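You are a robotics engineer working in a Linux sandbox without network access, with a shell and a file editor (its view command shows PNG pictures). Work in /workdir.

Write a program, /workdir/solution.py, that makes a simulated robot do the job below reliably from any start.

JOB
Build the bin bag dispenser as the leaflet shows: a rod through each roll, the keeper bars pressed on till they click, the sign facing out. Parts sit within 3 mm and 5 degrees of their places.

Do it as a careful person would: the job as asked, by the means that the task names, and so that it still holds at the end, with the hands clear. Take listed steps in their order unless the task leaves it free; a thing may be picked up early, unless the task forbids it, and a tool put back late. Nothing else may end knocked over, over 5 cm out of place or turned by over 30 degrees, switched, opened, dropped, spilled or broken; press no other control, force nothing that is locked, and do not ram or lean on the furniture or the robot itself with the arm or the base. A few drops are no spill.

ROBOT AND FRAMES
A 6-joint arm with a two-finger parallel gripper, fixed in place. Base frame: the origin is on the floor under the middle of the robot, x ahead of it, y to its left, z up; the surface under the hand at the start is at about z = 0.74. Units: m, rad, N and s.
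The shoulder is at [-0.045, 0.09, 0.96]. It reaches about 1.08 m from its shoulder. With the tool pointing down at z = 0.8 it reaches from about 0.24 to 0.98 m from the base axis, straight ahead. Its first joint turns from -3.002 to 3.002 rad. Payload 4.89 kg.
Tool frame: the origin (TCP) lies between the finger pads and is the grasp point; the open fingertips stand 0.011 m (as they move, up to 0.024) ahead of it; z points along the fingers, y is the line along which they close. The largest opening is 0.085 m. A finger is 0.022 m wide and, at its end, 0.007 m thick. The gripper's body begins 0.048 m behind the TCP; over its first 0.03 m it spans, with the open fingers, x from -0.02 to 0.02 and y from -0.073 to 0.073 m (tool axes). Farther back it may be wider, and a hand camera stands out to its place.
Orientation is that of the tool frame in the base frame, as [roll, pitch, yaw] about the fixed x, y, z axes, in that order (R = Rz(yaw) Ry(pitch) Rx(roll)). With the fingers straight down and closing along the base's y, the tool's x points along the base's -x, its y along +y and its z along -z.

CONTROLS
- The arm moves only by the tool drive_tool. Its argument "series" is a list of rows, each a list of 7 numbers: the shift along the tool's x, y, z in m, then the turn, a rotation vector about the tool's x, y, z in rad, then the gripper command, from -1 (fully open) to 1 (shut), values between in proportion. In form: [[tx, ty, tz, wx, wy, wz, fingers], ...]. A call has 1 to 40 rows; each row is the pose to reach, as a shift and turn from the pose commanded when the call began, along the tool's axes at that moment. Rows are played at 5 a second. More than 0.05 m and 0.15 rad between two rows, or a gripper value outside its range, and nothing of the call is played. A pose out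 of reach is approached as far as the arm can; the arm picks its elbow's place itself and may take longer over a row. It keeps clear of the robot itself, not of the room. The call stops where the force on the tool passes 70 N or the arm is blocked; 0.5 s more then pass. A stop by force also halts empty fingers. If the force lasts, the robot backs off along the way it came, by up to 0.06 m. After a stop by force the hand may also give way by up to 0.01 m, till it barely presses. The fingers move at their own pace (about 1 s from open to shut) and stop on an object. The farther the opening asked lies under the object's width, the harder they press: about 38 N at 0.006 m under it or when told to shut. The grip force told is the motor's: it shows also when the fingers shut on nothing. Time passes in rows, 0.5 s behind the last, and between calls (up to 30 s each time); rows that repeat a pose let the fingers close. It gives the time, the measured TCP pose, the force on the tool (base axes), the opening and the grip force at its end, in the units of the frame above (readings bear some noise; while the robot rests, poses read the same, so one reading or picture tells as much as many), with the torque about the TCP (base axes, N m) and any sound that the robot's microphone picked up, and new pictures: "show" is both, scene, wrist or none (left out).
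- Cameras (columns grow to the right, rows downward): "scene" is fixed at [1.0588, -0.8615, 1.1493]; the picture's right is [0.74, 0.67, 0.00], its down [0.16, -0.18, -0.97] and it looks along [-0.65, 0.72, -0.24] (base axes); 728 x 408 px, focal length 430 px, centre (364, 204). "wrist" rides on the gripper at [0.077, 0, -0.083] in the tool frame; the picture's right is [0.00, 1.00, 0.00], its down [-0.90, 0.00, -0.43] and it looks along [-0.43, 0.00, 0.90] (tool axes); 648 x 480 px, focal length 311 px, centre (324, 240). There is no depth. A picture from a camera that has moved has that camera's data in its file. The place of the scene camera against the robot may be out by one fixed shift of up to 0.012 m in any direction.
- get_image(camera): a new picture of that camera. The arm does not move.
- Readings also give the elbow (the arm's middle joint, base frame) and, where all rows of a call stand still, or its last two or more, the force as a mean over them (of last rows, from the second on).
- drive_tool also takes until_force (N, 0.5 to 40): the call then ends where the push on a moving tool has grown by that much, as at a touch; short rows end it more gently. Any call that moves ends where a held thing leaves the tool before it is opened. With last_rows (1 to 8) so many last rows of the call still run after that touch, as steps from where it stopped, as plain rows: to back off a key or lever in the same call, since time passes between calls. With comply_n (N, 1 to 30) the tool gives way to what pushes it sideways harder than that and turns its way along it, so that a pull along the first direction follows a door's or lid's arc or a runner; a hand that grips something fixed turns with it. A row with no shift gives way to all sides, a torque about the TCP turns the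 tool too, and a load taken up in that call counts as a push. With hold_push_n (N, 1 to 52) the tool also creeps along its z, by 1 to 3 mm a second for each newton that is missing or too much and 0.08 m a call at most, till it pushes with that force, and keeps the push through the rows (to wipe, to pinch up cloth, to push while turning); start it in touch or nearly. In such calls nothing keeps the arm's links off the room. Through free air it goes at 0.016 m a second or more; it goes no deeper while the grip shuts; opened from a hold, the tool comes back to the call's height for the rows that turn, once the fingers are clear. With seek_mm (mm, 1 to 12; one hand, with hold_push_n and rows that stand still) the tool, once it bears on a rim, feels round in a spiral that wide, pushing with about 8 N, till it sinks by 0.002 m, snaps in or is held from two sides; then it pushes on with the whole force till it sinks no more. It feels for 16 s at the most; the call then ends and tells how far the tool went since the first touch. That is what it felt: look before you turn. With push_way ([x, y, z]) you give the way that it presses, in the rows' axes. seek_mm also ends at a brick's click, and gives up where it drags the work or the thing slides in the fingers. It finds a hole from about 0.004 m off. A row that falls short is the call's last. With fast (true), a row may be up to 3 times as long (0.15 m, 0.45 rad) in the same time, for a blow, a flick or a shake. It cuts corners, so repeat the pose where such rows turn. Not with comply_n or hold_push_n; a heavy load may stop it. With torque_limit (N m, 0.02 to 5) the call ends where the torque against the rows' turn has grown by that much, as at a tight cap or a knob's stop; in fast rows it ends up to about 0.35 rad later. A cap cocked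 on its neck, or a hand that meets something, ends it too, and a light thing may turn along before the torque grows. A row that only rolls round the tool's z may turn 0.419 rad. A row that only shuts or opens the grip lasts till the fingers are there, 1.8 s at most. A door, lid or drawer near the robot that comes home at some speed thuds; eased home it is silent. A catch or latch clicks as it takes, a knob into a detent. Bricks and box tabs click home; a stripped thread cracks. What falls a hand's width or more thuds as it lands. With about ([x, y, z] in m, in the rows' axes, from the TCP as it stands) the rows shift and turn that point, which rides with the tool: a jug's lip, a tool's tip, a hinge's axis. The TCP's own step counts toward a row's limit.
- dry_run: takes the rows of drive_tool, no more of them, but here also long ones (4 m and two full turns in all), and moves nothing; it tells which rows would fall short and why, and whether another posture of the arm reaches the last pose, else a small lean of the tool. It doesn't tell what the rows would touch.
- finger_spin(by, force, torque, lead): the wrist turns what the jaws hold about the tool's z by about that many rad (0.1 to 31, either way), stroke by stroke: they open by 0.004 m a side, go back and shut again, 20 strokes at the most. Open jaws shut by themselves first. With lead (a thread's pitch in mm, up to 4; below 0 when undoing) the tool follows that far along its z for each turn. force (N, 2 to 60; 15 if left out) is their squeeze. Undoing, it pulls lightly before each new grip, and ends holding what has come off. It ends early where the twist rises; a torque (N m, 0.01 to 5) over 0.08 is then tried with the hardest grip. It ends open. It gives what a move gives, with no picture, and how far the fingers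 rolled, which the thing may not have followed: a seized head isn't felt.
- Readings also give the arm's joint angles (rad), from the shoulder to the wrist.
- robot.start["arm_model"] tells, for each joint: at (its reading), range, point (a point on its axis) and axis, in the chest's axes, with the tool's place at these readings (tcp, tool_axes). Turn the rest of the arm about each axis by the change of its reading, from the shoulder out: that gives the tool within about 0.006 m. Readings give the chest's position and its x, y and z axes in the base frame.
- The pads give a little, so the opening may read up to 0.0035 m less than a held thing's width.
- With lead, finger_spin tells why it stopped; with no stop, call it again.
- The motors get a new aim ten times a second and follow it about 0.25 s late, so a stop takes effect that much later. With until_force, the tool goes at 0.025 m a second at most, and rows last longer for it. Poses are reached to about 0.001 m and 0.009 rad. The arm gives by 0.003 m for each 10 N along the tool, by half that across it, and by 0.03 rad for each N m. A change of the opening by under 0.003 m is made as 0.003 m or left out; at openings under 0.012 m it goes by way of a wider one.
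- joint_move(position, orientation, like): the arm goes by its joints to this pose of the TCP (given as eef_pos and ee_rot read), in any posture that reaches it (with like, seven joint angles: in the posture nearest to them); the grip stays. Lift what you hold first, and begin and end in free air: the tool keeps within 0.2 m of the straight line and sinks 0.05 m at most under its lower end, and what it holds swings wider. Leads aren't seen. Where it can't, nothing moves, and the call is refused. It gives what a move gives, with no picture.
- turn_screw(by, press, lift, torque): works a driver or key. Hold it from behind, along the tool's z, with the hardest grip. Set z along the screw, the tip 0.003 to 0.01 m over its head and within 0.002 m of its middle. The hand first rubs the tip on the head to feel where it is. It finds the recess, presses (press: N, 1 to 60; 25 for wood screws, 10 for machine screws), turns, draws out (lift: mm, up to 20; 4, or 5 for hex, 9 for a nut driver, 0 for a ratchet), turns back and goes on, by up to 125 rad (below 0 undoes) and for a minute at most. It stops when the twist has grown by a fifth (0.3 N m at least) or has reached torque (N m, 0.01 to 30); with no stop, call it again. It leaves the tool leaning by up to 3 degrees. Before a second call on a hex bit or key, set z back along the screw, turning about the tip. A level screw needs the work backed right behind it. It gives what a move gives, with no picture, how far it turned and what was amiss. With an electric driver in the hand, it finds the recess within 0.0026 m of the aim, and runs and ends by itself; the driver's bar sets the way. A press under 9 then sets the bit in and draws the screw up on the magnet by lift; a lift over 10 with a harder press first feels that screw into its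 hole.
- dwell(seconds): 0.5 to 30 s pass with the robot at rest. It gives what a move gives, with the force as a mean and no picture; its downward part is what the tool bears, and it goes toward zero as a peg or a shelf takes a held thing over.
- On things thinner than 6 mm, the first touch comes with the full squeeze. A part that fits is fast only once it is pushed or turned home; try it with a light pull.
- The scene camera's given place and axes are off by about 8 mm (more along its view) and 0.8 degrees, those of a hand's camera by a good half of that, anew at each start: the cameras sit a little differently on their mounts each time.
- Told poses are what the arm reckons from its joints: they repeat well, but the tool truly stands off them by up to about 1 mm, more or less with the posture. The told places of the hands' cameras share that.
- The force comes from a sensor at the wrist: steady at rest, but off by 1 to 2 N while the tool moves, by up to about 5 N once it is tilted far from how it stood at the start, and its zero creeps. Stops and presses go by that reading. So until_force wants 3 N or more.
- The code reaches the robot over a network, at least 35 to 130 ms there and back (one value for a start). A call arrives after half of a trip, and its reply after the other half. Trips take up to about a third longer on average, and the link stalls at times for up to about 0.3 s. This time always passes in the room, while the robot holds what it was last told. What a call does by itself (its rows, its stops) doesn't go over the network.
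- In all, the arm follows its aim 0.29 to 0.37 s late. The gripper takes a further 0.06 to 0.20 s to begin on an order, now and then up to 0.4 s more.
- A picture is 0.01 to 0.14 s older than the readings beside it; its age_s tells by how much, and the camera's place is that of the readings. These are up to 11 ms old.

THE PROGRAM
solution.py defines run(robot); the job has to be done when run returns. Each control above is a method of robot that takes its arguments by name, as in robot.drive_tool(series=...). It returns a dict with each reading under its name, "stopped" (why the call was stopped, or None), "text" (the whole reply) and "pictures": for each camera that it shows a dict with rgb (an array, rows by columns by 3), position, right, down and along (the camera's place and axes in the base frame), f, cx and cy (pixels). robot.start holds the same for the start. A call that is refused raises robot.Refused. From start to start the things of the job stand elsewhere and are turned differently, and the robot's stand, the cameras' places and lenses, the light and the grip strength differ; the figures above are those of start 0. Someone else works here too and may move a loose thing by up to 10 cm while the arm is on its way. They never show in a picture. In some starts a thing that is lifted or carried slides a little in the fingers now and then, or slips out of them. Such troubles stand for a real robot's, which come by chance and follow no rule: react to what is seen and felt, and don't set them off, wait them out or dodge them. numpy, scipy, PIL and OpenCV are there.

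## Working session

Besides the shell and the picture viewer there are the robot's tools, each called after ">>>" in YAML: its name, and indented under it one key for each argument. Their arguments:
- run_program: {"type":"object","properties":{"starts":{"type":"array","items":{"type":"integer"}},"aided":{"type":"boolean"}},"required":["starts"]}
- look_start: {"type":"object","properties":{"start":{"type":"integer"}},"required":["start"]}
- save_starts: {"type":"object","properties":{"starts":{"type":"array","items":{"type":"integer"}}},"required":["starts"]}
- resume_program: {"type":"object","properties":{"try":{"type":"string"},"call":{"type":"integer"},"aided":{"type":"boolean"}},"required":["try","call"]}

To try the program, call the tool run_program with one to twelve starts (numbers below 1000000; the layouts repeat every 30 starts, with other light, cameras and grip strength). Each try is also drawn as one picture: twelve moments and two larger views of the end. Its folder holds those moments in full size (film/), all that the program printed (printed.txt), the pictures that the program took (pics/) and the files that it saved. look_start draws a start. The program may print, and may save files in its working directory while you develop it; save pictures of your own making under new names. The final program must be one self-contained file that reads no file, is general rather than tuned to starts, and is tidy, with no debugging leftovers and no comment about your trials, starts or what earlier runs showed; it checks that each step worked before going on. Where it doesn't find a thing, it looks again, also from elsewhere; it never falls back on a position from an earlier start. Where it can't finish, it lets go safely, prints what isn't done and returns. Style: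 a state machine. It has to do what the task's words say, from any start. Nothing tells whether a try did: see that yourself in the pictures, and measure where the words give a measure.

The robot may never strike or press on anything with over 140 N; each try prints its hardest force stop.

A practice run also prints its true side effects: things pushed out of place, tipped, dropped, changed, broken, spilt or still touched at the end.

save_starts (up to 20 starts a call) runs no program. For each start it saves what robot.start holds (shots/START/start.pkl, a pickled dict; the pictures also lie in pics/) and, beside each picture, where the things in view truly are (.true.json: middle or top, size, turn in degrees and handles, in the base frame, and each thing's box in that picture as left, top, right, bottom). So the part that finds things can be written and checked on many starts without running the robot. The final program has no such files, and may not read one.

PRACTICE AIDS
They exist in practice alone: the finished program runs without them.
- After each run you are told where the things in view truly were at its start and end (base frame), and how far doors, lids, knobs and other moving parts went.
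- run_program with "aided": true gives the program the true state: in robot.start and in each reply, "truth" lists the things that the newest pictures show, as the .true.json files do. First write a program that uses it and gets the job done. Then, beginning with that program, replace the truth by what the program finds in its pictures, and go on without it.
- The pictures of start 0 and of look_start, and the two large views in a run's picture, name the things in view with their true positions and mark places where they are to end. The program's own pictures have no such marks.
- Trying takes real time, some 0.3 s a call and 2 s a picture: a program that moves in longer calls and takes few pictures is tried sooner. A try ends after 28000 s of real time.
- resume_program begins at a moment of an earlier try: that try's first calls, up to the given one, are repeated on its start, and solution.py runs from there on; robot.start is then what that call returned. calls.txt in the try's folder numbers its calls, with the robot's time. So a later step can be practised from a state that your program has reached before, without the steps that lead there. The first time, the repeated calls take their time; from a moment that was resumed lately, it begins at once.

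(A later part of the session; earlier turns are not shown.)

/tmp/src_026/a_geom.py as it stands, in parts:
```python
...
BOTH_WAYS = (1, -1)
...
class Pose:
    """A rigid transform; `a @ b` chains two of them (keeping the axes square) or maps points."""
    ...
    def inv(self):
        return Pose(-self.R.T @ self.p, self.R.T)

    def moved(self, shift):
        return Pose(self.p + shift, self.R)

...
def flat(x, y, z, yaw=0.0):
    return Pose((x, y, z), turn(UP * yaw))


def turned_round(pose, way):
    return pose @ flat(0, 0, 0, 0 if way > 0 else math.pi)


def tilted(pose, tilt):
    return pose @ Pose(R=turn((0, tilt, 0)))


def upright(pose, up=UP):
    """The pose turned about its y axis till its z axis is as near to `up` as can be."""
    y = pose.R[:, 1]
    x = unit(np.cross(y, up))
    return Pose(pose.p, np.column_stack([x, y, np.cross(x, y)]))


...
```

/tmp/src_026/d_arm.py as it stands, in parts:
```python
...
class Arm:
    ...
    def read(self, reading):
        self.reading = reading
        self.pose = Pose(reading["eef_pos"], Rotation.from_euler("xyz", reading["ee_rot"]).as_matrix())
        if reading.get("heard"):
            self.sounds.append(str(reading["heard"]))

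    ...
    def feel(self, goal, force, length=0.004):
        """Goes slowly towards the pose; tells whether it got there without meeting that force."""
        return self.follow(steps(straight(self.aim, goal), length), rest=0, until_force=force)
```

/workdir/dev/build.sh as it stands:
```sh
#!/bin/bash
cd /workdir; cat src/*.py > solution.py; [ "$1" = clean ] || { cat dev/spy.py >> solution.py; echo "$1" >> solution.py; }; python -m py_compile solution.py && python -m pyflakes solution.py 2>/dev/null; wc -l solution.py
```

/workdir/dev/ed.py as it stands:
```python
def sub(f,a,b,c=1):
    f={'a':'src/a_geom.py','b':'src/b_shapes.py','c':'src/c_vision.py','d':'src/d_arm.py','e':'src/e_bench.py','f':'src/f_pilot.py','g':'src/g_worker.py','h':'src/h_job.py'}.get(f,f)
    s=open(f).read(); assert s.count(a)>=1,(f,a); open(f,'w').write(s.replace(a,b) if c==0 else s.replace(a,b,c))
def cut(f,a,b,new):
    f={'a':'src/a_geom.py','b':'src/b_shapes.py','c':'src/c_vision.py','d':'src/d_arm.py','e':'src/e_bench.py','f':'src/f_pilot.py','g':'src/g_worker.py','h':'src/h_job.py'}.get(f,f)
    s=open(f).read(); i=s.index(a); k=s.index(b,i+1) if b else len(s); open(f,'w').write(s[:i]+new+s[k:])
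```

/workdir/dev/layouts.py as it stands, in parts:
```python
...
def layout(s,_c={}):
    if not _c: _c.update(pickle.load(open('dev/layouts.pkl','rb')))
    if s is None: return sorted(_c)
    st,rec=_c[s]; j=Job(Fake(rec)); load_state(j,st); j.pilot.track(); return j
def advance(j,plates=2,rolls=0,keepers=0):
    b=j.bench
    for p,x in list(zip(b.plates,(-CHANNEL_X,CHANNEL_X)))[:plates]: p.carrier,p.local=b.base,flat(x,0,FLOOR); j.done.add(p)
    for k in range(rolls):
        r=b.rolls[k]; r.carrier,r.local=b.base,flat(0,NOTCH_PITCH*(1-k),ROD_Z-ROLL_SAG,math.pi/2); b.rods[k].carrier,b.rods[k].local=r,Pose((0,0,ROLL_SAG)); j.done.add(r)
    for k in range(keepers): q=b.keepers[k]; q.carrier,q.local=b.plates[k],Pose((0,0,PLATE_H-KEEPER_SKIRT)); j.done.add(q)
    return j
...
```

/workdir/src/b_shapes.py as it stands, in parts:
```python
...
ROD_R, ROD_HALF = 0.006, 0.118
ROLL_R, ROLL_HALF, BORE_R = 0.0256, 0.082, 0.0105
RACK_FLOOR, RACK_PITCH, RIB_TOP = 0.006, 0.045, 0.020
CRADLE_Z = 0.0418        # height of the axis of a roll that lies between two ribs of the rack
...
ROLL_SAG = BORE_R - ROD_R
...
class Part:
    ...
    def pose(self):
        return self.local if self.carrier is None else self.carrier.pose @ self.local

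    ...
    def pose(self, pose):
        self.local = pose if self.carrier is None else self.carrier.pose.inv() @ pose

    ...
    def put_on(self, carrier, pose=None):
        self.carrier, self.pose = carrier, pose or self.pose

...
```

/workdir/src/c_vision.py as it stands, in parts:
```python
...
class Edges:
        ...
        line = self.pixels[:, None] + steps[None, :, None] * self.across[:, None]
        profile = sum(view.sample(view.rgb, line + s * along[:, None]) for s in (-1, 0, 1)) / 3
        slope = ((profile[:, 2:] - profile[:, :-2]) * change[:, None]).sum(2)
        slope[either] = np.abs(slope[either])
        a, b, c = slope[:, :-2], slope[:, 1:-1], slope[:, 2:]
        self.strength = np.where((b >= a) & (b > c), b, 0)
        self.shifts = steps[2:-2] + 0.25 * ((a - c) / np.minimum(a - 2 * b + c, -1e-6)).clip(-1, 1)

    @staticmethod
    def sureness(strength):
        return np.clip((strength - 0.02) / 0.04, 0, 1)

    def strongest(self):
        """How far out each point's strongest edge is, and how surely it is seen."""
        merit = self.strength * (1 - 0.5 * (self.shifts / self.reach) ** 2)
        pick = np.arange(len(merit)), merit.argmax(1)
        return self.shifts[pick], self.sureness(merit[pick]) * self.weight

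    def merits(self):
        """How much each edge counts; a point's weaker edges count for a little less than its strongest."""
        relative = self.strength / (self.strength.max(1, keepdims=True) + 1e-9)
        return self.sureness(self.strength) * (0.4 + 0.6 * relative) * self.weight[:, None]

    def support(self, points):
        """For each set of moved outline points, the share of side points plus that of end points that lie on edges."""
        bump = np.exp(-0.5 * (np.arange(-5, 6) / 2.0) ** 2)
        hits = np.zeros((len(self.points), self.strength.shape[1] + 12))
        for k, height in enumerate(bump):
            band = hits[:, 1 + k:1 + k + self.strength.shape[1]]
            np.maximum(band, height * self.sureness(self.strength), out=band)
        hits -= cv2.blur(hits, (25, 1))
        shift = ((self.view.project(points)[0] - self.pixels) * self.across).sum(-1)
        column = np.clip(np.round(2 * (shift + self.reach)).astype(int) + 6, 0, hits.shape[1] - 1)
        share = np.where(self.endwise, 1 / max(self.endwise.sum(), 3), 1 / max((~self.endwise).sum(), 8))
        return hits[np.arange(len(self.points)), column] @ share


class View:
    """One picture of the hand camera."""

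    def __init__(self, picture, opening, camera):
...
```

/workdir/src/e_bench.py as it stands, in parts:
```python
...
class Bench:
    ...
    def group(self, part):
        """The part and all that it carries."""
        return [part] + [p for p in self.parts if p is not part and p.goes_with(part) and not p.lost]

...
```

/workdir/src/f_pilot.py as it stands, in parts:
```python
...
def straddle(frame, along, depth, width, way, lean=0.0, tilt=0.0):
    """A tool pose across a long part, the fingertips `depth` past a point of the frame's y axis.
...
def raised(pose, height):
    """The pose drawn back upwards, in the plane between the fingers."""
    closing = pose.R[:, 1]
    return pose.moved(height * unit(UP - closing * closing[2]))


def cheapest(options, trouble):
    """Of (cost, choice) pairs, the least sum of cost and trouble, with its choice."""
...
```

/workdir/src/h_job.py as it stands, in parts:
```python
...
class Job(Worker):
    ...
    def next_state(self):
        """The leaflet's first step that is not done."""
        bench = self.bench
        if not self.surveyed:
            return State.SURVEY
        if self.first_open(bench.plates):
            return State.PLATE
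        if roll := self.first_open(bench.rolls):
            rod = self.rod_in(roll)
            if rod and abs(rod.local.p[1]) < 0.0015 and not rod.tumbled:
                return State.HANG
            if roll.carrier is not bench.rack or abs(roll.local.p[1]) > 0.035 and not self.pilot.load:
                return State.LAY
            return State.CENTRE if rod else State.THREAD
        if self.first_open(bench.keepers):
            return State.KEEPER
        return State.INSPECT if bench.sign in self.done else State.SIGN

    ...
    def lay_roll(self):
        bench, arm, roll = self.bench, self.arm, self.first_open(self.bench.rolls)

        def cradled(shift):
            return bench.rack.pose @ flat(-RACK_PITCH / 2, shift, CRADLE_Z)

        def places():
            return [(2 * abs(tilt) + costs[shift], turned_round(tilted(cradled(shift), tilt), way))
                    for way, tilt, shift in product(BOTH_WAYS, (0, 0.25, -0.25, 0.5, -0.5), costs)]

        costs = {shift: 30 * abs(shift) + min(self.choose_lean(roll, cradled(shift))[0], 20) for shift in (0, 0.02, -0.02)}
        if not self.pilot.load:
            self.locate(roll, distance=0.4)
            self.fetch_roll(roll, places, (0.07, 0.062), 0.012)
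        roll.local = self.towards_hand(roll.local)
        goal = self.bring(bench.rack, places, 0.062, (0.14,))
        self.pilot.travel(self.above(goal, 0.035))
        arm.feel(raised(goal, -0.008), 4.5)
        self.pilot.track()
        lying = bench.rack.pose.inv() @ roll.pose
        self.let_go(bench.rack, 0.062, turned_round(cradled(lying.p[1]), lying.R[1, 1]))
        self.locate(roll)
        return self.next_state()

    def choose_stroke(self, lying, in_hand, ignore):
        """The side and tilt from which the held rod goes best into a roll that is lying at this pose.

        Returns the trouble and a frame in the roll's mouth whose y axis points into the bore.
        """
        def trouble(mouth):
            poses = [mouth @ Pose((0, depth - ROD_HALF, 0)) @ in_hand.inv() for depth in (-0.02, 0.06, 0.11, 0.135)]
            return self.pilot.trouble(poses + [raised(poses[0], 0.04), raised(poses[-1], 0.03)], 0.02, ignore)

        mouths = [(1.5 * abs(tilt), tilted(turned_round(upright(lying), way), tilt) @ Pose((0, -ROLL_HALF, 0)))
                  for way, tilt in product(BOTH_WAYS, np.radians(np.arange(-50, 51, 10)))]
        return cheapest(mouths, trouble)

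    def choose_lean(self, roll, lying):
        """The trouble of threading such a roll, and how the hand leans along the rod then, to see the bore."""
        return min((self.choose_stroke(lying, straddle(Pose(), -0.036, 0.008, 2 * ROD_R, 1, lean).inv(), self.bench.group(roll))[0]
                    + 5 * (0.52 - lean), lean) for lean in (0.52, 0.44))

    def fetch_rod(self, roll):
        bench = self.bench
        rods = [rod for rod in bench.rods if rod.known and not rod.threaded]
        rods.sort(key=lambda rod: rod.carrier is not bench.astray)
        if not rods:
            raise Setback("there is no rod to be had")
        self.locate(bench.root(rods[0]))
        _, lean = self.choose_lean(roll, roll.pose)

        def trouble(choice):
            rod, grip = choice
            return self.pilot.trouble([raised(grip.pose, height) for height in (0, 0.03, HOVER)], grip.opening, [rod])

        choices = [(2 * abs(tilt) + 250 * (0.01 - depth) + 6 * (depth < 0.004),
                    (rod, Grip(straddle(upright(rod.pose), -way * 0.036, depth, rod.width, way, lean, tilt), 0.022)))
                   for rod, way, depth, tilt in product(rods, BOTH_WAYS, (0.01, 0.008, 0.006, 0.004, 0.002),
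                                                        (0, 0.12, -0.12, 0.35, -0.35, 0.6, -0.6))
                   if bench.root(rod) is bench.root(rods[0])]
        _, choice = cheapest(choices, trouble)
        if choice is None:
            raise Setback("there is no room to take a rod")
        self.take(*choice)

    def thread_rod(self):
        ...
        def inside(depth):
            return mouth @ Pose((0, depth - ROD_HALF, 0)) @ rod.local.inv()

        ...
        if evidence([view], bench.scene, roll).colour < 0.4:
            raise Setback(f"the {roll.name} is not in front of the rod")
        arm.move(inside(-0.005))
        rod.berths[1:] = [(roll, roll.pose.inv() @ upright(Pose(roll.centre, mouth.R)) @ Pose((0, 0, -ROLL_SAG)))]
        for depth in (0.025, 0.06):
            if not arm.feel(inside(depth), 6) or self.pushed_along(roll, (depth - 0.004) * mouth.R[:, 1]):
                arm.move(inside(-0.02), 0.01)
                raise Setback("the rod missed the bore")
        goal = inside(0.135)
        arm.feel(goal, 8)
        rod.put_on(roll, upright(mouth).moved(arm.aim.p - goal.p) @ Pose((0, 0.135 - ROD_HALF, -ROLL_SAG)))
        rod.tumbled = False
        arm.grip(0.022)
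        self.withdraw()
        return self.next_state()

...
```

```bash
cd /workdir; cat src/d_arm.py src/e_bench.py
```

```text
# ---------------------------------------------------------------- the arm

class Setback(Exception):
    """A step did not work as it should."""


class Kinematics:
    """The arm in its elbow-up posture: what it reaches, and where its links are then."""

    UPPER, FORE, SIDE, WRIST, TOOL = 0.425, 0.392, 0.134, 0.1, 0.242
    LINK_RADIUS = 0.06
    MAST = (-0.17, -0.16)
    ROLL_LIMIT = 2.99

    def __init__(self, start):
        self.origin = vec(*start["chest position"]) + (0.06, 0.0, 0.0)

    def solve(self, pose):
        """Returns the last joint's angle, the reach to spare and the joints from the elbow on."""
        z = pose.R[:, 2]
        wrist = pose.p - self.TOOL * z - self.origin
        swing = heading_of(wrist) - math.asin(min(1.0, self.SIDE / max(math.hypot(*wrist[:2]), 1e-6)))
        out, side = level(swing), level(swing + math.pi / 2)
        link = unit(np.cross(z, side))
        roll = math.atan2(np.cross(-link, pose.R[:, 0]) @ z, -link @ pose.R[:, 0])
        fore_end = wrist - self.WRIST * link - self.SIDE * side
        reach = np.linalg.norm(fore_end)
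        lift = math.atan2(fore_end[2], fore_end @ out) + math.acos(
            min(1.0, (reach ** 2 + self.UPPER ** 2 - self.FORE ** 2) / (2 * reach * self.UPPER)))
        elbow = self.UPPER * (out * math.cos(lift) + UP * math.sin(lift))
        camera = pose.p + 0.08 * pose.R[:, 0] - 0.1 * z
        spare = min(self.UPPER + self.FORE - 0.006 - reach, reach - 0.17, fore_end @ out - 0.08,
                    0.85 - abs(z @ side), (self.ROLL_LIMIT - abs(roll)) / 8,
                    *(math.dist(point[:2], self.MAST) - 0.13 for point in (elbow, elbow + self.SIDE * side)),
                    *(math.dist(point[:2], self.origin[:2]) - 0.23 for point in (pose.p, camera)))
        joints = [elbow, fore_end, wrist - self.WRIST * link, wrist, wrist + 0.06 * z]
        return roll, spare, np.array(joints) + self.origin

    def spare(self, pose):
        return self.solve(pose)[1]

    def links(self, pose):
        joints = self.solve(pose)[2]
        return np.linspace(joints[:-1], joints[1:], 9).reshape(-1, 3)

    def with_roll(self, p, z, roll):
        """The pose at `p` that points along `z` with the last joint at `roll`."""
        x = unit(np.cross(level(heading_of(p) + math.pi / 2), z) + 1e-9)
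        pose = Pose(p, np.column_stack([x, np.cross(z, x), z]))
        return pose @ Pose(R=turn(UP * (roll - self.solve(pose)[0])))

    def drawn_in(self, pose):
        """The pose shifted level, towards the middle of the arm's range, till the arm reaches it with ease."""
        wrist = pose.p - self.TOOL * pose.R[:, 2] - self.origin
        way = level(heading_of(wrist)) * np.sign(0.5 - math.hypot(*wrist[:2]))
        roll = np.clip(self.solve(pose)[0], 0.06 - self.ROLL_LIMIT, self.ROLL_LIMIT - 0.06)
        for distance in np.arange(0, 0.3, 0.01):
            drawn = self.with_roll(pose.p + way * distance, pose.R[:, 2], roll) if distance else pose
            if self.spare(drawn) > 0.006:
                return drawn
        return pose

    def sweep(self, a, b):
        """A way from a to b that swings round the arm's foot and turns the last joint within its range."""
        def polar(pose):
            wrist = pose.p - self.TOOL * pose.R[:, 2] - self.origin
            azimuth = heading_of(wrist)
            return np.r_[azimuth, math.hypot(*wrist[:2]), pose.p[2], self.solve(pose)[0],
                         turn(-UP * azimuth) @ pose.R[:, 2]]

        first, last = polar(a), polar(b)

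        def way(s):
            azimuth, radius, height, roll, *z = first + s * (last - first)
            z = turn(UP * azimuth) @ unit(z)
            return self.with_roll(np.r_[(self.origin + level(azimuth) * radius + self.TOOL * z)[:2], height], z, roll)

        return way


def straight(a, b):
    swing = rotvec_of(a.R.T @ b.R)
    return lambda s: Pose(a.p + s * (b.p - a.p), a.R @ turn(s * swing))


def distances(a, b):
    return np.linalg.norm(b.p - a.p), np.linalg.norm(rotvec_of(a.R.T @ b.R))


def steps(way, length=0.04):
    """Poses along a way, after its start, near enough to each other to be rows."""
    count = 1
    while True:
        poses = [way(k / count) for k in range(count + 1)]
        excess = (np.array([distances(a, b) for a, b in zip(poses, poses[1:])]) / (length, 0.14)).max()
        if excess <= 1 or count > 200:
            return poses[1:]
        count = math.ceil(count * min(excess, 8))


class Arm:
    """Drives the tool through poses given in the base frame; `aim` is the pose that was last commanded."""

    FULL_OPENING = 0.085

    def __init__(self, robot):
        self.robot, self.sounds = robot, []
        self.read(robot.start)
        self.aim, self.asked = self.pose, self.opening

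    def read(self, reading):
        self.reading = reading
        self.pose = Pose(reading["eef_pos"], Rotation.from_euler("xyz", reading["ee_rot"]).as_matrix())
        if reading.get("heard"):
            self.sounds.append(str(reading["heard"]))

    @property
    def opening(self):
        return self.reading["opening"]

    @property
    def force(self):
        return vec(*self.reading["ft_force"])

    def picture(self):
        return (self.reading.get("pictures") or {}).get("wrist") or \
            self.robot.get_image(camera="wrist")["pictures"]["wrist"]

    def play(self, poses, **options):
        """One call; tells whether all of its rows were played."""
        fingers = float(np.clip(1 - 2 * self.asked / self.FULL_OPENING, -1, 1))
        rows = [[*q.p.tolist(), *rotvec_of(q.R).tolist(), fingers] for q in (self.aim.inv() @ p for p in poses)]
        held = self.opening if self.asked == 0 and self.reading["gripper_force"] > 10 else 0.0
        try:
            self.read(self.robot.drive_tool(series=rows, **options))
        except self.robot.Refused as refusal:
            raise Setback(f"a move was refused ({refusal})") from refusal
        arrived = not self.reading["stopped"] and not any(key.startswith("out of reach") for key in self.reading)
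        if arrived:
            self.aim = straight(poses[-1], self.pose)(0.25 if np.linalg.norm(self.force) < 3 else 0.0)
        else:
            line = [straight(a, b)(s) for a, b in zip([self.aim] + poses, poses) for s in np.linspace(0, 1, 21)]
            self.aim = min(line, key=lambda pose: np.dot(distances(pose, self.pose), (1, 0.05)))
            if distances(self.aim, self.pose)[0] > 0.005:
                self.aim = self.pose
        if held > 0.002 and self.opening < 0.4 * held:
            raise Setback("the part has slipped out of the fingers")
        return arrived

    def grip(self, opening):
        self.asked = opening
        self.play([self.aim])

    def follow(self, poses, rest=2, **options):
        poses = poses + poses[-1:] * rest
        return all(self.play(poses[first:first + 40], **options) for first in range(0, len(poses), 40))

    def move(self, goal, length=0.02, **options):
        if not self.follow(steps(straight(self.aim, goal), length), **options):
            raise Setback("the arm was held up on its way")

    def feel(self, goal, force, length=0.004):
        """Goes slowly towards the pose; tells whether it got there without meeting that force."""
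        return self.follow(steps(straight(self.aim, goal), length), rest=0, until_force=force)


# ---------------------------------------------------------------- the things on the table

ON_TABLE = (0.01, 0.01, 0, 0, 0, 0.1)
IN_SLOT = (0.0003, 0.006, 0, 0, 0.03, 0.003)
SUNK = (0, 0.002, 0.004, 0.04, 0.02, 0)
IN_CRADLE = (0.001, 0.008, 0, 0, 0, 0.01)
IN_REST = (0, 0.008, 0, 0, 0, 0)
CROSSWISE = (0.002, 0, 0.002, 0.02, 0, 0.02)
ASTRAY = (0.004, 0.004, 0.004, 0.05, 0.05, 0.05)
IN_HAND = (0.004, 0.0004, 0.004, 0.004, 0.04, 0.004)
EDGE_ON = (0.0004, 0, 0, 0, 0, 0.004)

STANDING = Pose((0, 0, ROLL_HALF), turn((-math.pi / 2, 0, 0)))


class Bench:
    """What is known of the things on the table."""

    def __init__(self):
        self.table = Part("table", None, local=flat(0, 0, TABLE_Z))
        self.front = None                                   # a pose on the table's front edge, x pointing inwards
        self.astray = Part("heap", None, self.table)       # carries the parts that lie or lean anyhow
        self.hand = Part("hand", None)
        self.base = Part("base", base_shape(), self.table)
        self.rack = Part("plate rack", rack_shape(), self.table)
        self.rest = Part("rod rest", rest_shape(), self.table)
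        self.leaflet = Part("leaflet", leaflet_shape(), self.table)
        self.plates = [Part("side plate", plate_shape(), self.rack, flat(x, 0, RACK_FLOOR), 0.006)
                       for x in (-RACK_PITCH, 0)]
        self.sign = Part("sign", sign_shape(), self.rack, flat(RACK_PITCH, 0, RACK_FLOOR), 0.004)
        self.rods = [Part("rod", rod_shape(), self.rest, flat(x, 0, REST_ROD_Z), 2 * ROD_R)
                     for x in (-REST_PITCH, 0, REST_PITCH)]
        self.rolls = [Part(f"{name} roll", roll_shape(paint), self.table, STANDING, 2 * ROLL_R)
                      for name, paint in (("blue", BLUE), ("green", GREEN), ("black", BLACK))]
        self.keepers = [Part("keeper bar", keeper_shape(), self.table, width=0.016) for _ in range(2)]
        self.parts = [self.base, self.rack, self.rest, self.leaflet, *self.rolls, *self.keepers,
                      *self.plates, self.sign, *self.rods]
        for part in self.parts:
            part.lost = part.carrier is self.table

    @property
    def scene(self):
        return [part for part in self.parts if part.known]

    def inwards(self, points):
        """How far the points are behind the table's front edge; till that is found, in the table's middle."""
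        return (self.front.inv() @ points)[..., 0] if self.front else np.full(np.shape(points)[:-1], TABLE_DEPTH / 2)

    def group(self, part):
        """The part and all that it carries."""
        return [part] + [p for p in self.parts if p is not part and p.goes_with(part) and not p.lost]

    def root(self, part):
        """The thing on the table, or in the hand, that carries the part."""
        return part if part.carrier in (self.table, self.astray, self.hand) else self.root(part.carrier)

    def freedom(self, part):
        if part.carrier is self.hand:
            return Freedom(part, EDGE_ON) if part is self.sign else Freedom(part, IN_HAND, self.hand.pose)
        if part.carrier in (self.table, self.astray):
            return Freedom(part, ON_TABLE if part.carrier is self.table else ASTRAY, Pose(part.centre))
        if part.round:
            return Freedom(part, IN_REST if part in self.rods else IN_CRADLE, upright(part.pose))
        return Freedom(part, IN_SLOT)

    def refine(self, views, part, reaches=NARROW):
        """Fits the part together with what carries it and what that carries."""
        fit(views, self.scene, [self.freedom(p) for p in self.group(self.root(part)) if not p.threaded], reaches)

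    def confirm(self, views, part):
        """Tells whether the views show the part about where it is thought to be, and if so takes its place from them."""
        if part in self.rods:
            fit(views, self.scene, [Freedom(part, CROSSWISE)])
            return max(evidence(views, self.scene, part).sides, Hunt(views, self.scene, part).merit_of([part.pose])[0]) > 0.35
        group = self.group(self.root(part))
        before = [p.local for p in group]
        for reaches in (NARROW, WIDE):
            self.refine(views, part, reaches)
            if self.borne_out(views, part):
                return True
            for p, local in zip(group, before):
                p.local = local
        return False

    def confirm_held(self, view, part):
        """The same for the held part, which may have slid and swung between the pads.

        The sign is seen edge on, and so only how it lies between them.
        """
        def refined():
            self.refine([view], part, FINE)
            seen = evidence([view], self.scene, part)
            sound = seen.colour > 0.5 and (seen.sides if part is self.sign else seen.ends) > 0.3
            return sound * (seen.sides + seen.ends), part.local

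        before = part.local
        merit, local = refined()
        shifts = np.array(list(product(np.arange(-12, 12.1, 0.5), (-0.4, 0, 0.4), np.arange(-6, 12.1)))) / 1000
        turns = np.outer(np.arange(-12, 13) * 0.015, EYE[1])
        for swing in (0, 0.25, -0.25) if part is not self.sign else ():
            if merit < (1.4 if swing else 1.7):
                part.local = Pose(0.015 * UP, turn((0, swing, 0))) @ before.moved(-0.015 * UP)
                for scale in (1, 0.25):
                    align(view, self.scene, part, self.hand.pose, shifts * scale, turns * scale)
                if (other := refined())[0] > 1.1 * merit:
                    merit, local = other
        part.local = local if merit else before
        return merit > 0

    def confirm_as_one(self, view, thing):
        """The same for a thing on the table and all on it, taken as one piece."""
        before = thing.local
        for reaches in (NARROW, WIDE):
            fit([view], self.scene, [self.freedom(thing)], reaches)
            seen = evidence([view], self.scene, *self.group(thing), slack=2.0)
            if seen.sides > 0.5 and seen.ends > 0.3:
                return True
            thing.local = before
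        return False

    def borne_out(self, views, part):
        """Tells whether the views bear out the part, by itself or, as they may hide it, with the things on it."""
        def sound(*parts):
            seen = evidence(views, self.scene, *parts)
            return seen.sides > 0.45 and seen.ends > 0.3 and seen.colour > 0.5

        return sound(part) or sound(*(p for p in self.group(part) if not p.threaded))

    def gone(self, view):
        """The things on the table that the view shows not to be where they were."""
        scene = self.scene
        colours = {p: view.colours(p, scene) for p in scene if p.carrier in (self.table, self.astray) and p is not self.leaflet}
        return [part for part, values in colours.items() if len(values) > 60 and np.mean(values) < 0.2]

    def lose(self, part):
        """Notes that a part has to be looked for."""
        if part.carrier is self.hand:
            part.put_on(self.astray, part.pose.moved(UP * (TABLE_Z + 0.03 - part.centre[2])))
            part.tumbled = True
        else:
            part.berths = [(part.carrier, part.local)]
        for rod in self.rods:
            rod.tumbled |= rod.carrier is part
        part.lost = True

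    def calibrate(self, views, reaches, fingers=None):
        freedoms = [self.freedom(part) for part in self.scene]
        fit(views, self.scene, [Freedom(self.table, (0, 0, 0.0005, 0, 0, 0))] + freedoms, reaches, True, fingers)

    def merit(self, views, scene, parts, slack=1.3):
        return np.mean([np.prod(evidence(views, scene, p, slack=max(slack, 3.0 * (p in self.rods)))) ** (1 / 3) for p in parts])

    def find(self, views, part, centre, reach, slack=1.3):
        """Searches the views for a thing on the table; tells whether they show it."""
        def has_room():
            return all(part.gap(other, 0.0) >= -0.006 for other in others)

        group, start = self.group(part), part.pose
        others = [p for p in self.scene if p not in group]
        round_about = abs(start.R[2, 1]) > 0.9
        yaws = [0.0] if round_about else np.radians(np.arange(0, 360, 4))
        best = None, 0.0
        for rank, motion in enumerate(search(views, group, centre, reach, yaws, 16)):
            if rank >= 2 and best[1] > 0.72:
                break
            for way in BOTH_WAYS[:1 + (part is self.base)]:       # the base looks much the same from both ends
                part.pose = turned_round(motion @ start, way)
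                if has_room():
                    fit(views, others + group, [self.freedom(part)], WIDE)
                    if has_room() and (merit := self.merit(views, others + group, group, slack)) > best[1]:
                        best = part.pose, merit
        part.lost = best[1] < 0.55
        part.pose = start if part.lost else best[0]
        return not part.lost

    def find_again(self, views, part, centre, reach):
        """The same for a lost part, which may be back in a berth or lie anyhow."""
        scene = self.scene
        hunt, best = Hunt(views, scene, part), (0.5, None, part.carrier, part.local)
        for in_berth in self.guesses(hunt, centre, reach):
            merit = hunt.merit_of([part.pose], 0.3 if part.threaded else 0.7)[0]
            if part not in self.rods:
                merit = 0.75 * self.merit(views, scene + [part], [part]) + 0.25 * merit
            if in_berth or all(part.gap(other, 0.0) > -0.003 for other in scene if other is not part.carrier):
                best = max(best, (merit + 0.06 * in_berth, in_berth, part.carrier, part.local), key=lambda entry: entry[0])
            part.lost = True
        _, in_berth, part.carrier, part.local = best
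        part.lost, part.tumbled = in_berth is None, part.tumbled or not in_berth
        for rod in self.group(part)[1:] if part in self.rolls and in_berth is False else ():
            self.lose(rod)
            self.find_again(views, rod, centre, reach)
            rod.lost = False        # a rod that shows nowhere else is still in its roll
        return not part.lost

    def guesses(self, hunt, centre, reach):
        """Puts the hunted part in each of its likely places in turn, and yields whether that is a berth."""
        part, views, scene = hunt.part, hunt.views, self.scene + [hunt.part]
        for carrier, local in [berth for berth in part.berths if berth[0] is not self.table] + [part.home]:
            part.carrier, part.local = carrier, local
            if not carrier.known or carrier is self.table and not self.find(views, part, centre, reach):
                continue
            if carrier.shape:
                poses = [part.pose @ Pose((0, shift, 0)) for shift in np.arange(-0.12, 0.12, 0.002)]
                part.pose = poses[hunt.merit_of(poses, 0.3).argmax()]
            if part not in self.rods:
                fit(views, scene, [self.freedom(part)], WIDE)
            yield True
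        for pose, half_turn in product(hunt.poses(centre, reach, 5), (0, math.pi)[:1 + (part in self.plates)]):
            part.put_on(self.astray, upright(pose) if part.round else pose)
            part.pose = part.flipped(0, half_turn, 0)
            if part not in self.rods:
                fit(views, scene, [Freedom(part, np.multiply(ASTRAY, 3), Pose(part.centre))], WIDE)
            for roll in self.rolls if part in self.rods else ():
                if roll.known and part.gap(roll, 0.0) < -0.005 and abs(part.pose.R[:, 1] @ roll.pose.R[:, 1]) > 0.93:
                    part.put_on(roll)
            yield False
```

```bash
cd /workdir; cat src/b_shapes.py; cat dev/layouts.py; cat dev/lg
```

```text
# ---------------------------------------------------------------- what the parts look like

NOTHING, PALE, SLATE, WOOD, ORANGE, STEEL, WHITE, BLUE, GREEN, BLACK, BORE, BOARD, PRINT = range(13)

# Typical colour of each paint, with the table's grey at 1.
COLOURS = np.array([[1.0, 1.0, 1.0], [1.0, 1.0, 1.0], [0.42, 0.48, 0.55], [0.80, 0.55, 0.28],
                    [1.30, 0.62, 0.28], [1.05, 1.05, 1.05], [1.35, 1.35, 1.30], [0.20, 0.50, 1.00],
                    [0.32, 0.78, 0.30], [0.16, 0.16, 0.17], [0.15, 0.09, 0.05], [1.45, 1.45, 1.42],
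                    [1.0, 1.0, 1.0]])

# The bands (from, to, softness) of lightness, redness and blueness in which each paint shows.
GREY = (-0.12, 0.14, 0.08), (-0.22, 0.15, 0.1)
BANDS = {PALE: ((0.6, 9, 0.15), *GREY),
         WHITE: ((0.7, 9, 0.2), *GREY),
         BOARD: ((1.12, 9, 0.2), *GREY),
         STEEL: ((-1, 9, 0.1), *GREY),
         SLATE: ((0.04, 0.78, 0.1), (-0.4, 0.03, 0.08), (-0.05, 0.38, 0.08)),
         WOOD: ((0.08, 1.3, 0.05), (0.17, 0.6, 0.08), (-1.2, -0.22, 0.1)),
         ORANGE: ((0.25, 9, 0.1), (0.52, 9, 0.14), (-9, -0.2, 0.1)),
         BLUE: ((-1, 9, 0.1), (-9, -0.2, 0.1), (0.32, 9, 0.12)),
         GREEN: ((-1, 9, 0.1), (-9, -0.25, 0.1), (-9, -0.2, 0.1)),
         BLACK: ((-1, 0.5, 0.15), (-0.15, 0.18, 0.1), (-0.2, 0.2, 0.1)),
         BORE: ((-1, 0.45, 0.15), (-0.1, 9, 0.1))}
PLAIN_SLATE = (0.04, 1.1, 0.1), (-0.25, -0.035, 0.03), (0.0, 0.2, 0.04)

# How far the edges of each paint are told by tint alone, and not by lightness.
BY_TINT = np.array([{WOOD: 0.6, ORANGE: 0.95}.get(paint, 0.3) for paint in range(len(COLOURS))])

TABLE_Z = 0.74
TABLE_DEPTH = 0.595      # from its front edge to the wall
FLOOR = 0.008            # thickness of the base
CHANNEL_X = 0.095        # the side plates stand this far from the base's middle
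CHANNEL_TOP = 0.024
SIGN_SLOT_Y = -0.124
SIGN_SLOT_TOP = 0.018
PLATE_H = 0.066
NOTCH_PITCH = 0.072
NOTCH_FLOOR = 0.042
SIGN_H, SIGN_HALF = 0.036, 0.075
KEEPER_H = 0.0165
KEEPER_SKIRT = 0.008     # how far a keeper bar sinks over its plate
ROD_R, ROD_HALF = 0.006, 0.118
ROLL_R, ROLL_HALF, BORE_R = 0.0256, 0.082, 0.0105
RACK_FLOOR, RACK_PITCH, RIB_TOP = 0.006, 0.045, 0.020
CRADLE_Z = 0.0418        # height of the axis of a roll that lies between two ribs of the rack
REST_PITCH, REST_ROD_Z = 0.040, 0.020
ROD_Z = FLOOR + NOTCH_FLOOR + ROD_R
ROLL_SAG = BORE_R - ROD_R


class Solid:
    """A convex outline (anticlockwise, in the two axes after `axis`) drawn out along `axis`, and scaled at its ends."""

    def __init__(self, outline, axis, lo, hi, paint, scales=(1, 1)):
        low, high = (np.roll(np.column_stack([np.full(len(outline), float(end)), np.multiply(outline, scale)]), axis, 1)
                     for end, scale in zip((lo, hi), scales))
        normals, along = np.cross(np.roll(low, -1, axis=0) - low, high - low), EYE[axis]
        normals /= np.linalg.norm(normals, axis=1, keepdims=True)
        self.paint = paint
        self.corners = np.vstack([low, high])
        self.normals = np.vstack([normals, along, -along])
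        self.offsets = np.r_[(normals * low).sum(1), hi, -lo]
        self.edges = []
        for i, normal in enumerate(normals):
            j = (i + 1) % len(normals)
            self.edges += [(low[i], low[j], normal, -along), (high[i], high[j], normal, along),
                           (low[i], high[i], normals[i - 1], normal)]

    def entry(self, origin, rays):
        """Distance along each ray at which it enters (infinite where it misses), and the normal there."""
        rate = rays @ self.normals.T
        rate[np.abs(rate) < 1e-12] = 1e-12
        t = (self.offsets - origin @ self.normals.T) / rate
        entries = np.where(rate < 0, t, -np.inf)
        enter, leave = entries.max(1), np.where(rate > 0, t, np.inf).min(1)
        return np.where((enter < leave) & (enter > 0), enter, np.inf), self.normals[entries.argmax(1)]

    def gap(self, points):
        return (points @ self.normals.T - self.offsets).max(1)


def box(x, y, z, paint):
    (x0, x1), (y0, y1) = sorted(x), sorted(y)
    return Solid([(x0, y0), (x1, y0), (x1, y1), (x0, y1)], 2, *z, paint)


def barrel(radius, lo, hi, paint, sides, axis=1, scales=(1, 1)):
    angles = 2 * np.pi * (np.arange(sides) + 0.5) / sides
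    return Solid(radius * np.column_stack([np.cos(angles), np.sin(angles)]), axis, lo, hi, paint, scales)


def chamfered(radius, half, length, end_radius, paint, sides):
    scale = end_radius / radius
    return [barrel(radius, *span(half - length), paint, sides),
            barrel(radius, -half, length - half, paint, sides, scales=(scale, 1)),
            barrel(radius, half - length, half, paint, sides, scales=(1, scale))]


def span(half, middle=0.0):
    return middle - half, middle + half


class Shape:
    """Solids, with sample points along their edges. Long parts lie along their y axis."""

    def __init__(self, solids):
        self.solids = solids
        self.corners = np.vstack([s.corners for s in solids])
        self.lo, self.hi = self.corners.min(0), self.corners.max(0)
        self.middle, self.half = (self.lo + self.hi) / 2, (self.hi - self.lo) / 2
        self.radius = np.linalg.norm(self.corners - self.middle, axis=1).max()
        rows = []
        for solid in solids:
            for a, b, face1, face2 in solid.edges:
                length = np.linalg.norm(b - a)
                if length < 0.0017:
                    continue
                count = 1 if length < 0.0035 else max(3, int(length / (0.003 if length < 0.04 else 0.006)))
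                trim = min(0.0012 / length, 0.3)
                for s in trim + (1 - 2 * trim) * (np.arange(count) + 0.5) / count:
                    rows.append(np.r_[a + s * (b - a), (b - a) / length, face1, face2, solid.paint])
        rows = np.array(rows)
        self.points, self.tangents, self.face1, self.face2 = (rows[:, i:i + 3] for i in (0, 3, 6, 9))
        self.paints = rows[:, 12].astype(int)
        self.probes = np.vstack([self.corners, self.points, [s.corners.mean(0) for s in solids]])

    def gap(self, points, limit):
        """How near the points come to this shape, as far as that is under `limit`."""
        points = points[((points > self.lo - limit) & (points < self.hi + limit)).all(1)]
        return min(limit, *(s.gap(points).min() for s in self.solids)) if len(points) else limit


def base_shape():
    solids = [box(span(0.112), span(0.124, -0.010), (0, FLOOR), PALE),
              box(span(0.0795), span(0.0063, SIGN_SLOT_Y), (FLOOR, SIGN_SLOT_TOP), SLATE)]
    solids += [box(span(0.0083, x), span(0.1094), (FLOOR, CHANNEL_TOP), SLATE) for x in span(CHANNEL_X)]
    return Shape(solids)


def plate_shape():
    half, foot, bevel, notch = 0.105, 0.002, 0.003, 0.0065
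    body = [(foot - half, 0), (half - foot, 0), (half, foot), (half, NOTCH_FLOOR), (-half, NOTCH_FLOOR), (-half, foot)]
    cuts = [-half] + [y + s * notch for y in (-NOTCH_PITCH, 0, NOTCH_PITCH) for s in (-1, 1)] + [half]
    widths = [bevel] + [0.004] * 6 + [bevel]
    teeth = [[(a, NOTCH_FLOOR), (b, NOTCH_FLOOR), (b, PLATE_H - bevel), (b - wb, PLATE_H), (a + wa, PLATE_H),
              (a, PLATE_H - bevel)] for a, b, wa, wb in zip(cuts[::2], cuts[1::2], widths[::2], widths[1::2])]
    return Shape([Solid(outline, 0, *span(0.003), SLATE) for outline in [body] + teeth])


def sign_shape():
    """The print is on the side towards -x, with its blue field towards -y."""
    return Shape([box(span(0.002), span(SIGN_HALF), (0, SIGN_H), WHITE),
                  box((-0.00205, -0.002), span(0.0725), (0.002, SIGN_H - 0.002), PRINT)])


def rack_shape():
    solids = [box(span(0.063), span(0.085), (0, RACK_FLOOR), WOOD)]
    for x, slot in ((-RACK_PITCH, 0.0034), (0.0, 0.0034), (RACK_PITCH, 0.0024)):
        solids += [box((x + s * slot, x + s * (slot + 0.006)), span(0.06), (RACK_FLOOR, RIB_TOP), WOOD)
                   for s in (-1, 1)]
    return Shape(solids)


def rest_shape():
    solids = [box((0.05 * s, 0.06 * s), span(0.06), (0, 0.006), WOOD) for s in (-1, 1)]
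    for y in span(0.066):
        solids.append(box(span(0.06), span(0.006, y), (0, REST_ROD_Z - ROD_R), WOOD))
        solids += [box((a * s, b * s), span(0.006, y), (REST_ROD_Z - ROD_R, 0.022), WOOD)
                   for a, b in ((0.007, 0.033), (0.047, 0.06)) for s in (-1, 1)]
    return Shape(solids)


def roll_shape(paint):
    return Shape(chamfered(ROLL_R, ROLL_HALF, 0.001, ROLL_R - 0.001, paint, 28) +
                 [barrel(0.0124, *span(ROLL_HALF + 1e-4), WOOD, 20), barrel(BORE_R, *span(ROLL_HALF + 2e-4), BORE, 20)])


def rod_shape():
    return Shape(chamfered(ROD_R + 0.0001, ROD_HALF, 0.003, 0.0046, STEEL, 14))


def keeper_shape():
    return Shape([box(span(0.008), span(0.1095), (0, KEEPER_H), ORANGE)])


def leaflet_shape():
    """A board on a stand; its lower edge runs along x, and it leans back along y."""
    return Shape([Solid([(0, 0.002), (0.003, 0), (0.155, 0.263), (0.152, 0.265)], 0, *span(0.21), BOARD),
                  Solid([(0.01, 0), (0.15, 0), (0.15, 0.245)], 0, *span(0.15), PRINT)])


@lru_cache(None)
def hand_shape(millimetres):
    """Fingers, links, body and camera in the tool frame, at an opening of so many millimetres."""
    tip, inner = tips_ahead(millimetres / 1000), millimetres / 2000
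    finger = [(inner, tip), (inner, tip - 0.057), (inner + 0.031, tip - 0.057), (inner + 0.031, tip - 0.047),
              (inner + 0.008, tip)]
    links = [(0.008, -0.095), (0.07, -0.095), (max(0.058, inner + 0.031), -0.065), (inner + 0.031, tip - 0.047),
             (inner + 0.004, tip - 0.04), (0.007, -0.075)]
    solids = []
    for outline, half in ((finger, 0.0115), (links, 0.02)):
        solids.append(Solid(outline, 0, *span(half), PRINT))
        solids.append(Solid([(-y, z) for y, z in reversed(outline)], 0, *span(half), PRINT))
    solids.append(box(span(0.02), span(0.03), (-0.078, -0.05), PRINT))
    solids.append(barrel(0.042, -0.24, -0.078, PRINT, 12, axis=2))
    solids.append(box((-0.059, -0.03), span(0.024), (-0.13, -0.084), PRINT))
    solids.append(box((0.04, 0.102), span(0.022), (-0.122, -0.082), PRINT))
    return Shape(solids)


def pads_shape(opening):
    """The dark rubber of the two pads in the tool frame, and the fingers behind it."""
    tip, inner = tips_ahead(opening), opening / 2 + 0.0002
    outline = [(tip - 0.034, -0.011), (tip - 0.004, -0.011), (tip, -0.006), (tip, 0.005), (tip - 0.004, 0.011),
               (tip - 0.034, 0.011)]
    solids = []
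    for s in (-1, 1):
        solids += [Solid(outline, 1, *sorted((s * inner, s * (inner + 0.002))), BLACK),
                   Solid(outline, 1, *sorted((s * (inner + 0.002), s * (inner + 0.007))), PRINT),
                   box(span(0.02), (s * (inner - 0.01), s * (inner + 0.01)), (-0.06, tip - 0.034), PRINT)]
    return Shape(solids)


class Part:
    """A thing whose pose is kept relative to the thing that carries it.

    `width` is what the fingers span when they take it the usual way. When it is lost, its `berths` (where it last
    stood and where it was to go, each a carrier and a pose on it) and its `home` are the first places to look in.
    """

    def __init__(self, name, shape, carrier=None, local=Pose(), width=0.0):
        self.name, self.shape, self.width = name, shape, width
        self.carrier, self.local = carrier, local
        self.round = shape is not None and len(shape.solids[0].corners) > 20
        self.lost, self.tumbled = False, False
        self.home, self.berths = (carrier, local), []

    @property
    def pose(self):
        return self.local if self.carrier is None else self.carrier.pose @ self.local

    @pose.setter
    def pose(self, pose):
        self.local = pose if self.carrier is None else self.carrier.pose.inv() @ pose

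    @property
    def centre(self):
        return self.pose @ self.shape.middle

    @property
    def known(self):
        return not self.lost and (self.carrier is None or self.carrier.known)

    @property
    def threaded(self):
        return self.round and self.carrier.round

    @property
    def on_end(self):
        return abs(self.pose.R[2, 1]) > 0.7

    def flipped(self, *rotvec):
        """The pose after a turn about its own middle and axes."""
        return self.pose @ Pose(self.shape.middle, turn(rotvec)) @ Pose(-self.shape.middle)

    def width_along(self, way):
        """How thick it is along this one of its own directions."""
        return self.width if self.round else 2 * self.shape.half[np.abs(way).argmax()]

    def put_on(self, carrier, pose=None):
        self.carrier, self.pose = carrier, pose or self.pose

    def goes_with(self, other):
        return self is other or (self.carrier is not None and self.carrier.goes_with(other))

    def gap(self, other, limit):
        """How near two parts come, as far as that is under `limit`."""
        there = other.pose.inv() @ self.pose
        if np.linalg.norm(there @ self.shape.middle - other.shape.middle) > self.shape.radius + other.shape.radius + limit:
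            return limit
        return min(other.shape.gap(there @ self.shape.probes, limit), self.shape.gap(there.inv() @ other.shape.probes, limit))


def cast(parts, origin, rays):
    """Distance to, paint of and normal of what each ray meets first."""
    depth, paint, facing = np.full(len(rays), np.inf), np.full(len(rays), NOTHING), np.zeros((len(rays), 3))
    origin = np.broadcast_to(origin, rays.shape)
    for part in parts:
        pose = part.pose
        start, way = pose.inv() @ origin, rays @ pose.R
        near = np.flatnonzero(np.linalg.norm(np.cross(part.shape.middle - start, way), axis=1) < part.shape.radius)
        for solid in part.shape.solids if len(near) else ():
            t, normal = solid.entry(start[near], way[near])
            first = t < depth[near]
            hit = near[first]
            depth[hit], paint[hit], facing[hit] = t[first], solid.paint, normal[first] @ pose.R.T
    return depth, paint, facing
"""layouts(): {start: state after survey}, cached"""
exec(open('dev/rp.py').read())
import os,time
def build_layouts():
    out=pickle.load(open('dev/layouts.pkl','rb')) if os.path.exists('dev/layouts.pkl') else {}
    for d in sorted(glob.glob('runs/*_start*/rec.pkl'))[::-1]:
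        s=int(d.split('start')[1].split('/')[0]); r=int(d[5:8])
        if s%30 in out or r<17: continue
        try:
            R=Run(f'{r}_{s}'); m=[m for m in R.models if m[1].startswith('== ') and m[0]>0][0]; j=R.job(m[0],'==')
            V=[R.view(n,j) for n in range(1,17) if R.rec[n][0]=='get_image']
            if len(V)<8 or not j.surveyed: continue
        except Exception as e: continue
        t=time.time(); j.bench.front=front_edge(V); print(s,r,j.bench.front.p.round(3),np.hypot(*j.bench.front.p[:2]).round(3),math.degrees(j.bench.front.yaw),'%.1fs'%(time.time()-t))
        out[s%30]=(dump_state(j),[R.rec[0]])
    pickle.dump(out,open('dev/layouts.pkl','wb'))
def layout(s,_c={}):
    if not _c: _c.update(pickle.load(open('dev/layouts.pkl','rb')))
    if s is None: return sorted(_c)
    st,rec=_c[s]; j=Job(Fake(rec)); load_state(j,st); j.pilot.track(); return j
def advance(j,plates=2,rolls=0,keepers=0):
    b=j.bench
    for p,x in list(zip(b.plates,(-CHANNEL_X,CHANNEL_X)))[:plates]: p.carrier,p.local=b.base,flat(x,0,FLOOR); j.done.add(p)
    for k in range(rolls):
        r=b.rolls[k]; r.carrier,r.local=b.base,flat(0,NOTCH_PITCH*(1-k),ROD_Z-ROLL_SAG,math.pi/2); b.rods[k].carrier,b.rods[k].local=r,Pose((0,0,ROLL_SAG)); j.done.add(r)
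    for k in range(keepers): q=b.keepers[k]; q.carrier,q.local=b.plates[k],Pose((0,0,PLATE_H-KEEPER_SKIRT)); j.done.add(q)
    return j
if __name__=='__main__' and sys.argv[0].endswith('layouts.py'): build_layouts()
#!/bin/bash
# dev/lg RUN_START [from-call] [to-call] : short log
r=${1%_*}; s=${1#*_}; [ "$r" = "$1" ] && s='*'
d=$(ls -d /workdir/runs/$(printf %03d $r)_start$s); awk -v n=${2:-0} -v m=${3:-99999} '{ if (match($0,/^    \.[0-9]+/)) c=substr($0,6,RLENGTH-5)+0; if (c>=n && c<=m) print }' $d/log.txt | ( [ -n "$ALL" ] && cat || grep -vP '^    \.[0-9]* t=[0-9.]* [0-9]*r  .*o=[0-9.]*$' ) | sed 's/STOP stopped in row \([0-9]*\): the force on the tool changed.*/TOUCH \1/' | cut -c1-170
```

```bash
cd /workdir; cat dev/ed.py; cat > /tmp/e1.py <<'EOF'
exec(open('dev/ed.py').read())
cut('h','    def choose_stroke(self, lying, in_hand, ignore):','    def fetch_rod(self, roll):','''    @staticmethod
    def stroke_length(in_hand):
        """How far a rod that is held so goes into a roll before the fingers come near that."""
        return ROD_HALF + in_hand.p[0] / in_hand.R[0, 1] - 0.019

    def choose_stroke(self, lying, in_hand, ignore):
        """The side and tilt from which the held rod goes best into a roll that is lying at this pose.

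        Returns the trouble and a frame in the roll's mouth whose y axis points into the bore.
        """
        def trouble(mouth):
            poses = [mouth @ Pose((0, depth - ROD_HALF, 0)) @ in_hand.inv()
                     for depth in np.linspace(-0.02, self.stroke_length(in_hand), 4)]
            return self.pilot.trouble(poses + [raised(poses[0], 0.04), raised(poses[-1], 0.03)], 0.02, ignore)

        mouths = [(1.5 * abs(tilt), tilted(turned_round(upright(lying), way), tilt) @ Pose((0, -ROLL_HALF, 0)))
                  for way, tilt in product(BOTH_WAYS, np.radians(np.arange(-70, 71, 10)))]
        return cheapest(mouths, trouble)

    def choose_hold(self, roll, lying):
        """The trouble of threading such a roll, and how far behind the rod's middle and at what lean to hold it then.

        The hand leans so that its camera sees the bore.
        """
        def trouble(hold):
            in_hand = straddle(Pose(), -hold[0], 0.008, 2 * ROD_R, 1, hold[1]).inv()
            return self.choose_stroke(lying, in_hand, self.bench.group(roll))[0]

        return cheapest([(60 * (0.036 - behind) + 5 * (0.52 - lean), (behind, lean))
                         for behind, lean in product((0.036, 0.021), (0.52, 0.44))], trouble)

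''')
sub('h','''        _, lean = self.choose_lean(roll, roll.pose)
''','''        behind, lean = self.choose_hold(roll, roll.pose)[1] or (0.021, 0.44)
''')
sub('h','-way * 0.036, depth, rod.width','-way * behind, depth, rod.width')
sub('h','''        goal = inside(0.135)
        arm.feel(goal, 8)
        rod.put_on(roll, upright(mouth).moved(arm.aim.p - goal.p) @ Pose((0, 0.135 - ROD_HALF, -ROLL_SAG)))
''','''        depth = self.stroke_length(rod.local)
        goal = inside(depth)
        arm.feel(goal, 8)
        rod.put_on(roll, upright(mouth).moved(arm.aim.p - goal.p) @ Pose((0, depth - ROD_HALF, -ROLL_SAG)))
''')
sub('h','''        costs = {shift: 30 * abs(shift) + min(self.choose_lean(roll, cradled(shift))[0], 20) for shift in (0, 0.02, -0.02)}
''','''        costs = {shift: 30 * abs(shift) + min(self.choose_hold(roll, cradled(shift))[0], 20)
                 for shift in (0, 0.02, -0.02, 0.035, -0.035)}
''')
sub('h','abs(roll.local.p[1]) > 0.035 and','abs(roll.local.p[1]) > 0.045 and')
EOF
python /tmp/e1.py && dev/build.sh && cat > /tmp/t.py <<'EOF'
exec(open('dev/layouts.py').read())
for s in (0,6,12,20,1,3):
  for k in (0,2):
    j=advance(layout(s),2,k); b=j.bench; roll=b.rolls[k]
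    t=time.time(); out=[]
    for shift in (0,0.02,-0.02,0.035,-0.035):
        c,h=j.choose_hold(roll,b.rack.pose@flat(-RACK_PITCH/2,shift,CRADLE_Z))
        out.append('%+.3f:%.1f%s'%(shift,c,h))
    print(s,k,' '.join(out),'%.1fs'%(time.time()-t))
EOF
python /tmp/t.py
```

```text
def sub(f,a,b,c=1):
    f={'a':'src/a_geom.py','b':'src/b_shapes.py','c':'src/c_vision.py','d':'src/d_arm.py','e':'src/e_bench.py','f':'src/f_pilot.py','g':'src/g_worker.py','h':'src/h_job.py'}.get(f,f)
    s=open(f).read(); assert s.count(a)>=1,(f,a); open(f,'w').write(s.replace(a,b) if c==0 else s.replace(a,b,c))
def cut(f,a,b,new):
    f={'a':'src/a_geom.py','b':'src/b_shapes.py','c':'src/c_vision.py','d':'src/d_arm.py','e':'src/e_bench.py','f':'src/f_pilot.py','g':'src/g_worker.py','h':'src/h_job.py'}.get(f,f)
    s=open(f).read(); i=s.index(a); k=s.index(b,i+1) if b else len(s); open(f,'w').write(s[:i]+new+s[k:])
2474 solution.py
0 0 +0.000:5.1(0.021, 0.44) +0.020:4.3(0.021, 0.44) -0.020:infNone +0.035:3.9(0.021, 0.44) -0.035:infNone 0.8s
0 2 +0.000:5.1(0.021, 0.44) +0.020:4.3(0.021, 0.44) -0.020:infNone +0.035:3.9(0.021, 0.44) -0.035:infNone 0.8s
6 0 +0.000:3.8(0.036, 0.44) +0.020:3.3(0.036, 0.44) -0.020:2.0(0.021, 0.44) +0.035:3.1(0.021, 0.44) -0.035:1.1(0.036, 0.44) 0.9s
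6 2 +0.000:3.8(0.036, 0.44) +0.020:3.3(0.036, 0.44) -0.020:2.0(0.021, 0.44) +0.035:3.1(0.021, 0.44) -0.035:1.1(0.036, 0.44) 0.9s
12 0 +0.000:3.7(0.021, 0.44) +0.020:infNone -0.020:2.1(0.021, 0.44) +0.035:infNone -0.035:1.2(0.036, 0.44) 0.7s
12 2 +0.000:3.7(0.021, 0.44) +0.020:infNone -0.020:2.1(0.021, 0.44) +0.035:infNone -0.035:1.2(0.036, 0.44) 0.7s
20 0 +0.000:1.1(0.036, 0.52) +0.020:2.1(0.021, 0.44) -0.020:1.0(0.036, 0.52) +0.035:infNone -0.035:1.6(0.036, 0.44) 0.8s
20 2 +0.000:1.1(0.036, 0.52) +0.020:2.1(0.021, 0.44) -0.020:1.0(0.036, 0.52) +0.035:infNone -0.035:1.6(0.036, 0.44) 0.8s
1 0 +0.000:0.0(0.036, 0.52) +0.020:0.0(0.036, 0.52) -0.020:0.0(0.036, 0.52) +0.035:0.0(0.036, 0.52) -0.035:0.0(0.036, 0.52) 0.1s
1 2 +0.000:0.0(0.036, 0.52) +0.020:0.0(0.036, 0.52) -0.020:0.0(0.036, 0.52) +0.035:0.0(0.036, 0.52) -0.035:0.0(0.036, 0.52) 0.1s
3 0 +0.000:0.4(0.036, 0.44) +0.020:0.0(0.036, 0.52) -0.020:0.8(0.036, 0.52) +0.035:0.0(0.036, 0.52) -0.035:0.8(0.036, 0.52) 0.2s
3 2 +0.000:0.4(0.036, 0.44) +0.020:0.0(0.036, 0.52) -0.020:0.8(0.036, 0.52) +0.035:0.0(0.036, 0.52) -0.035:0.8(0.036, 0.52) 0.2s
```

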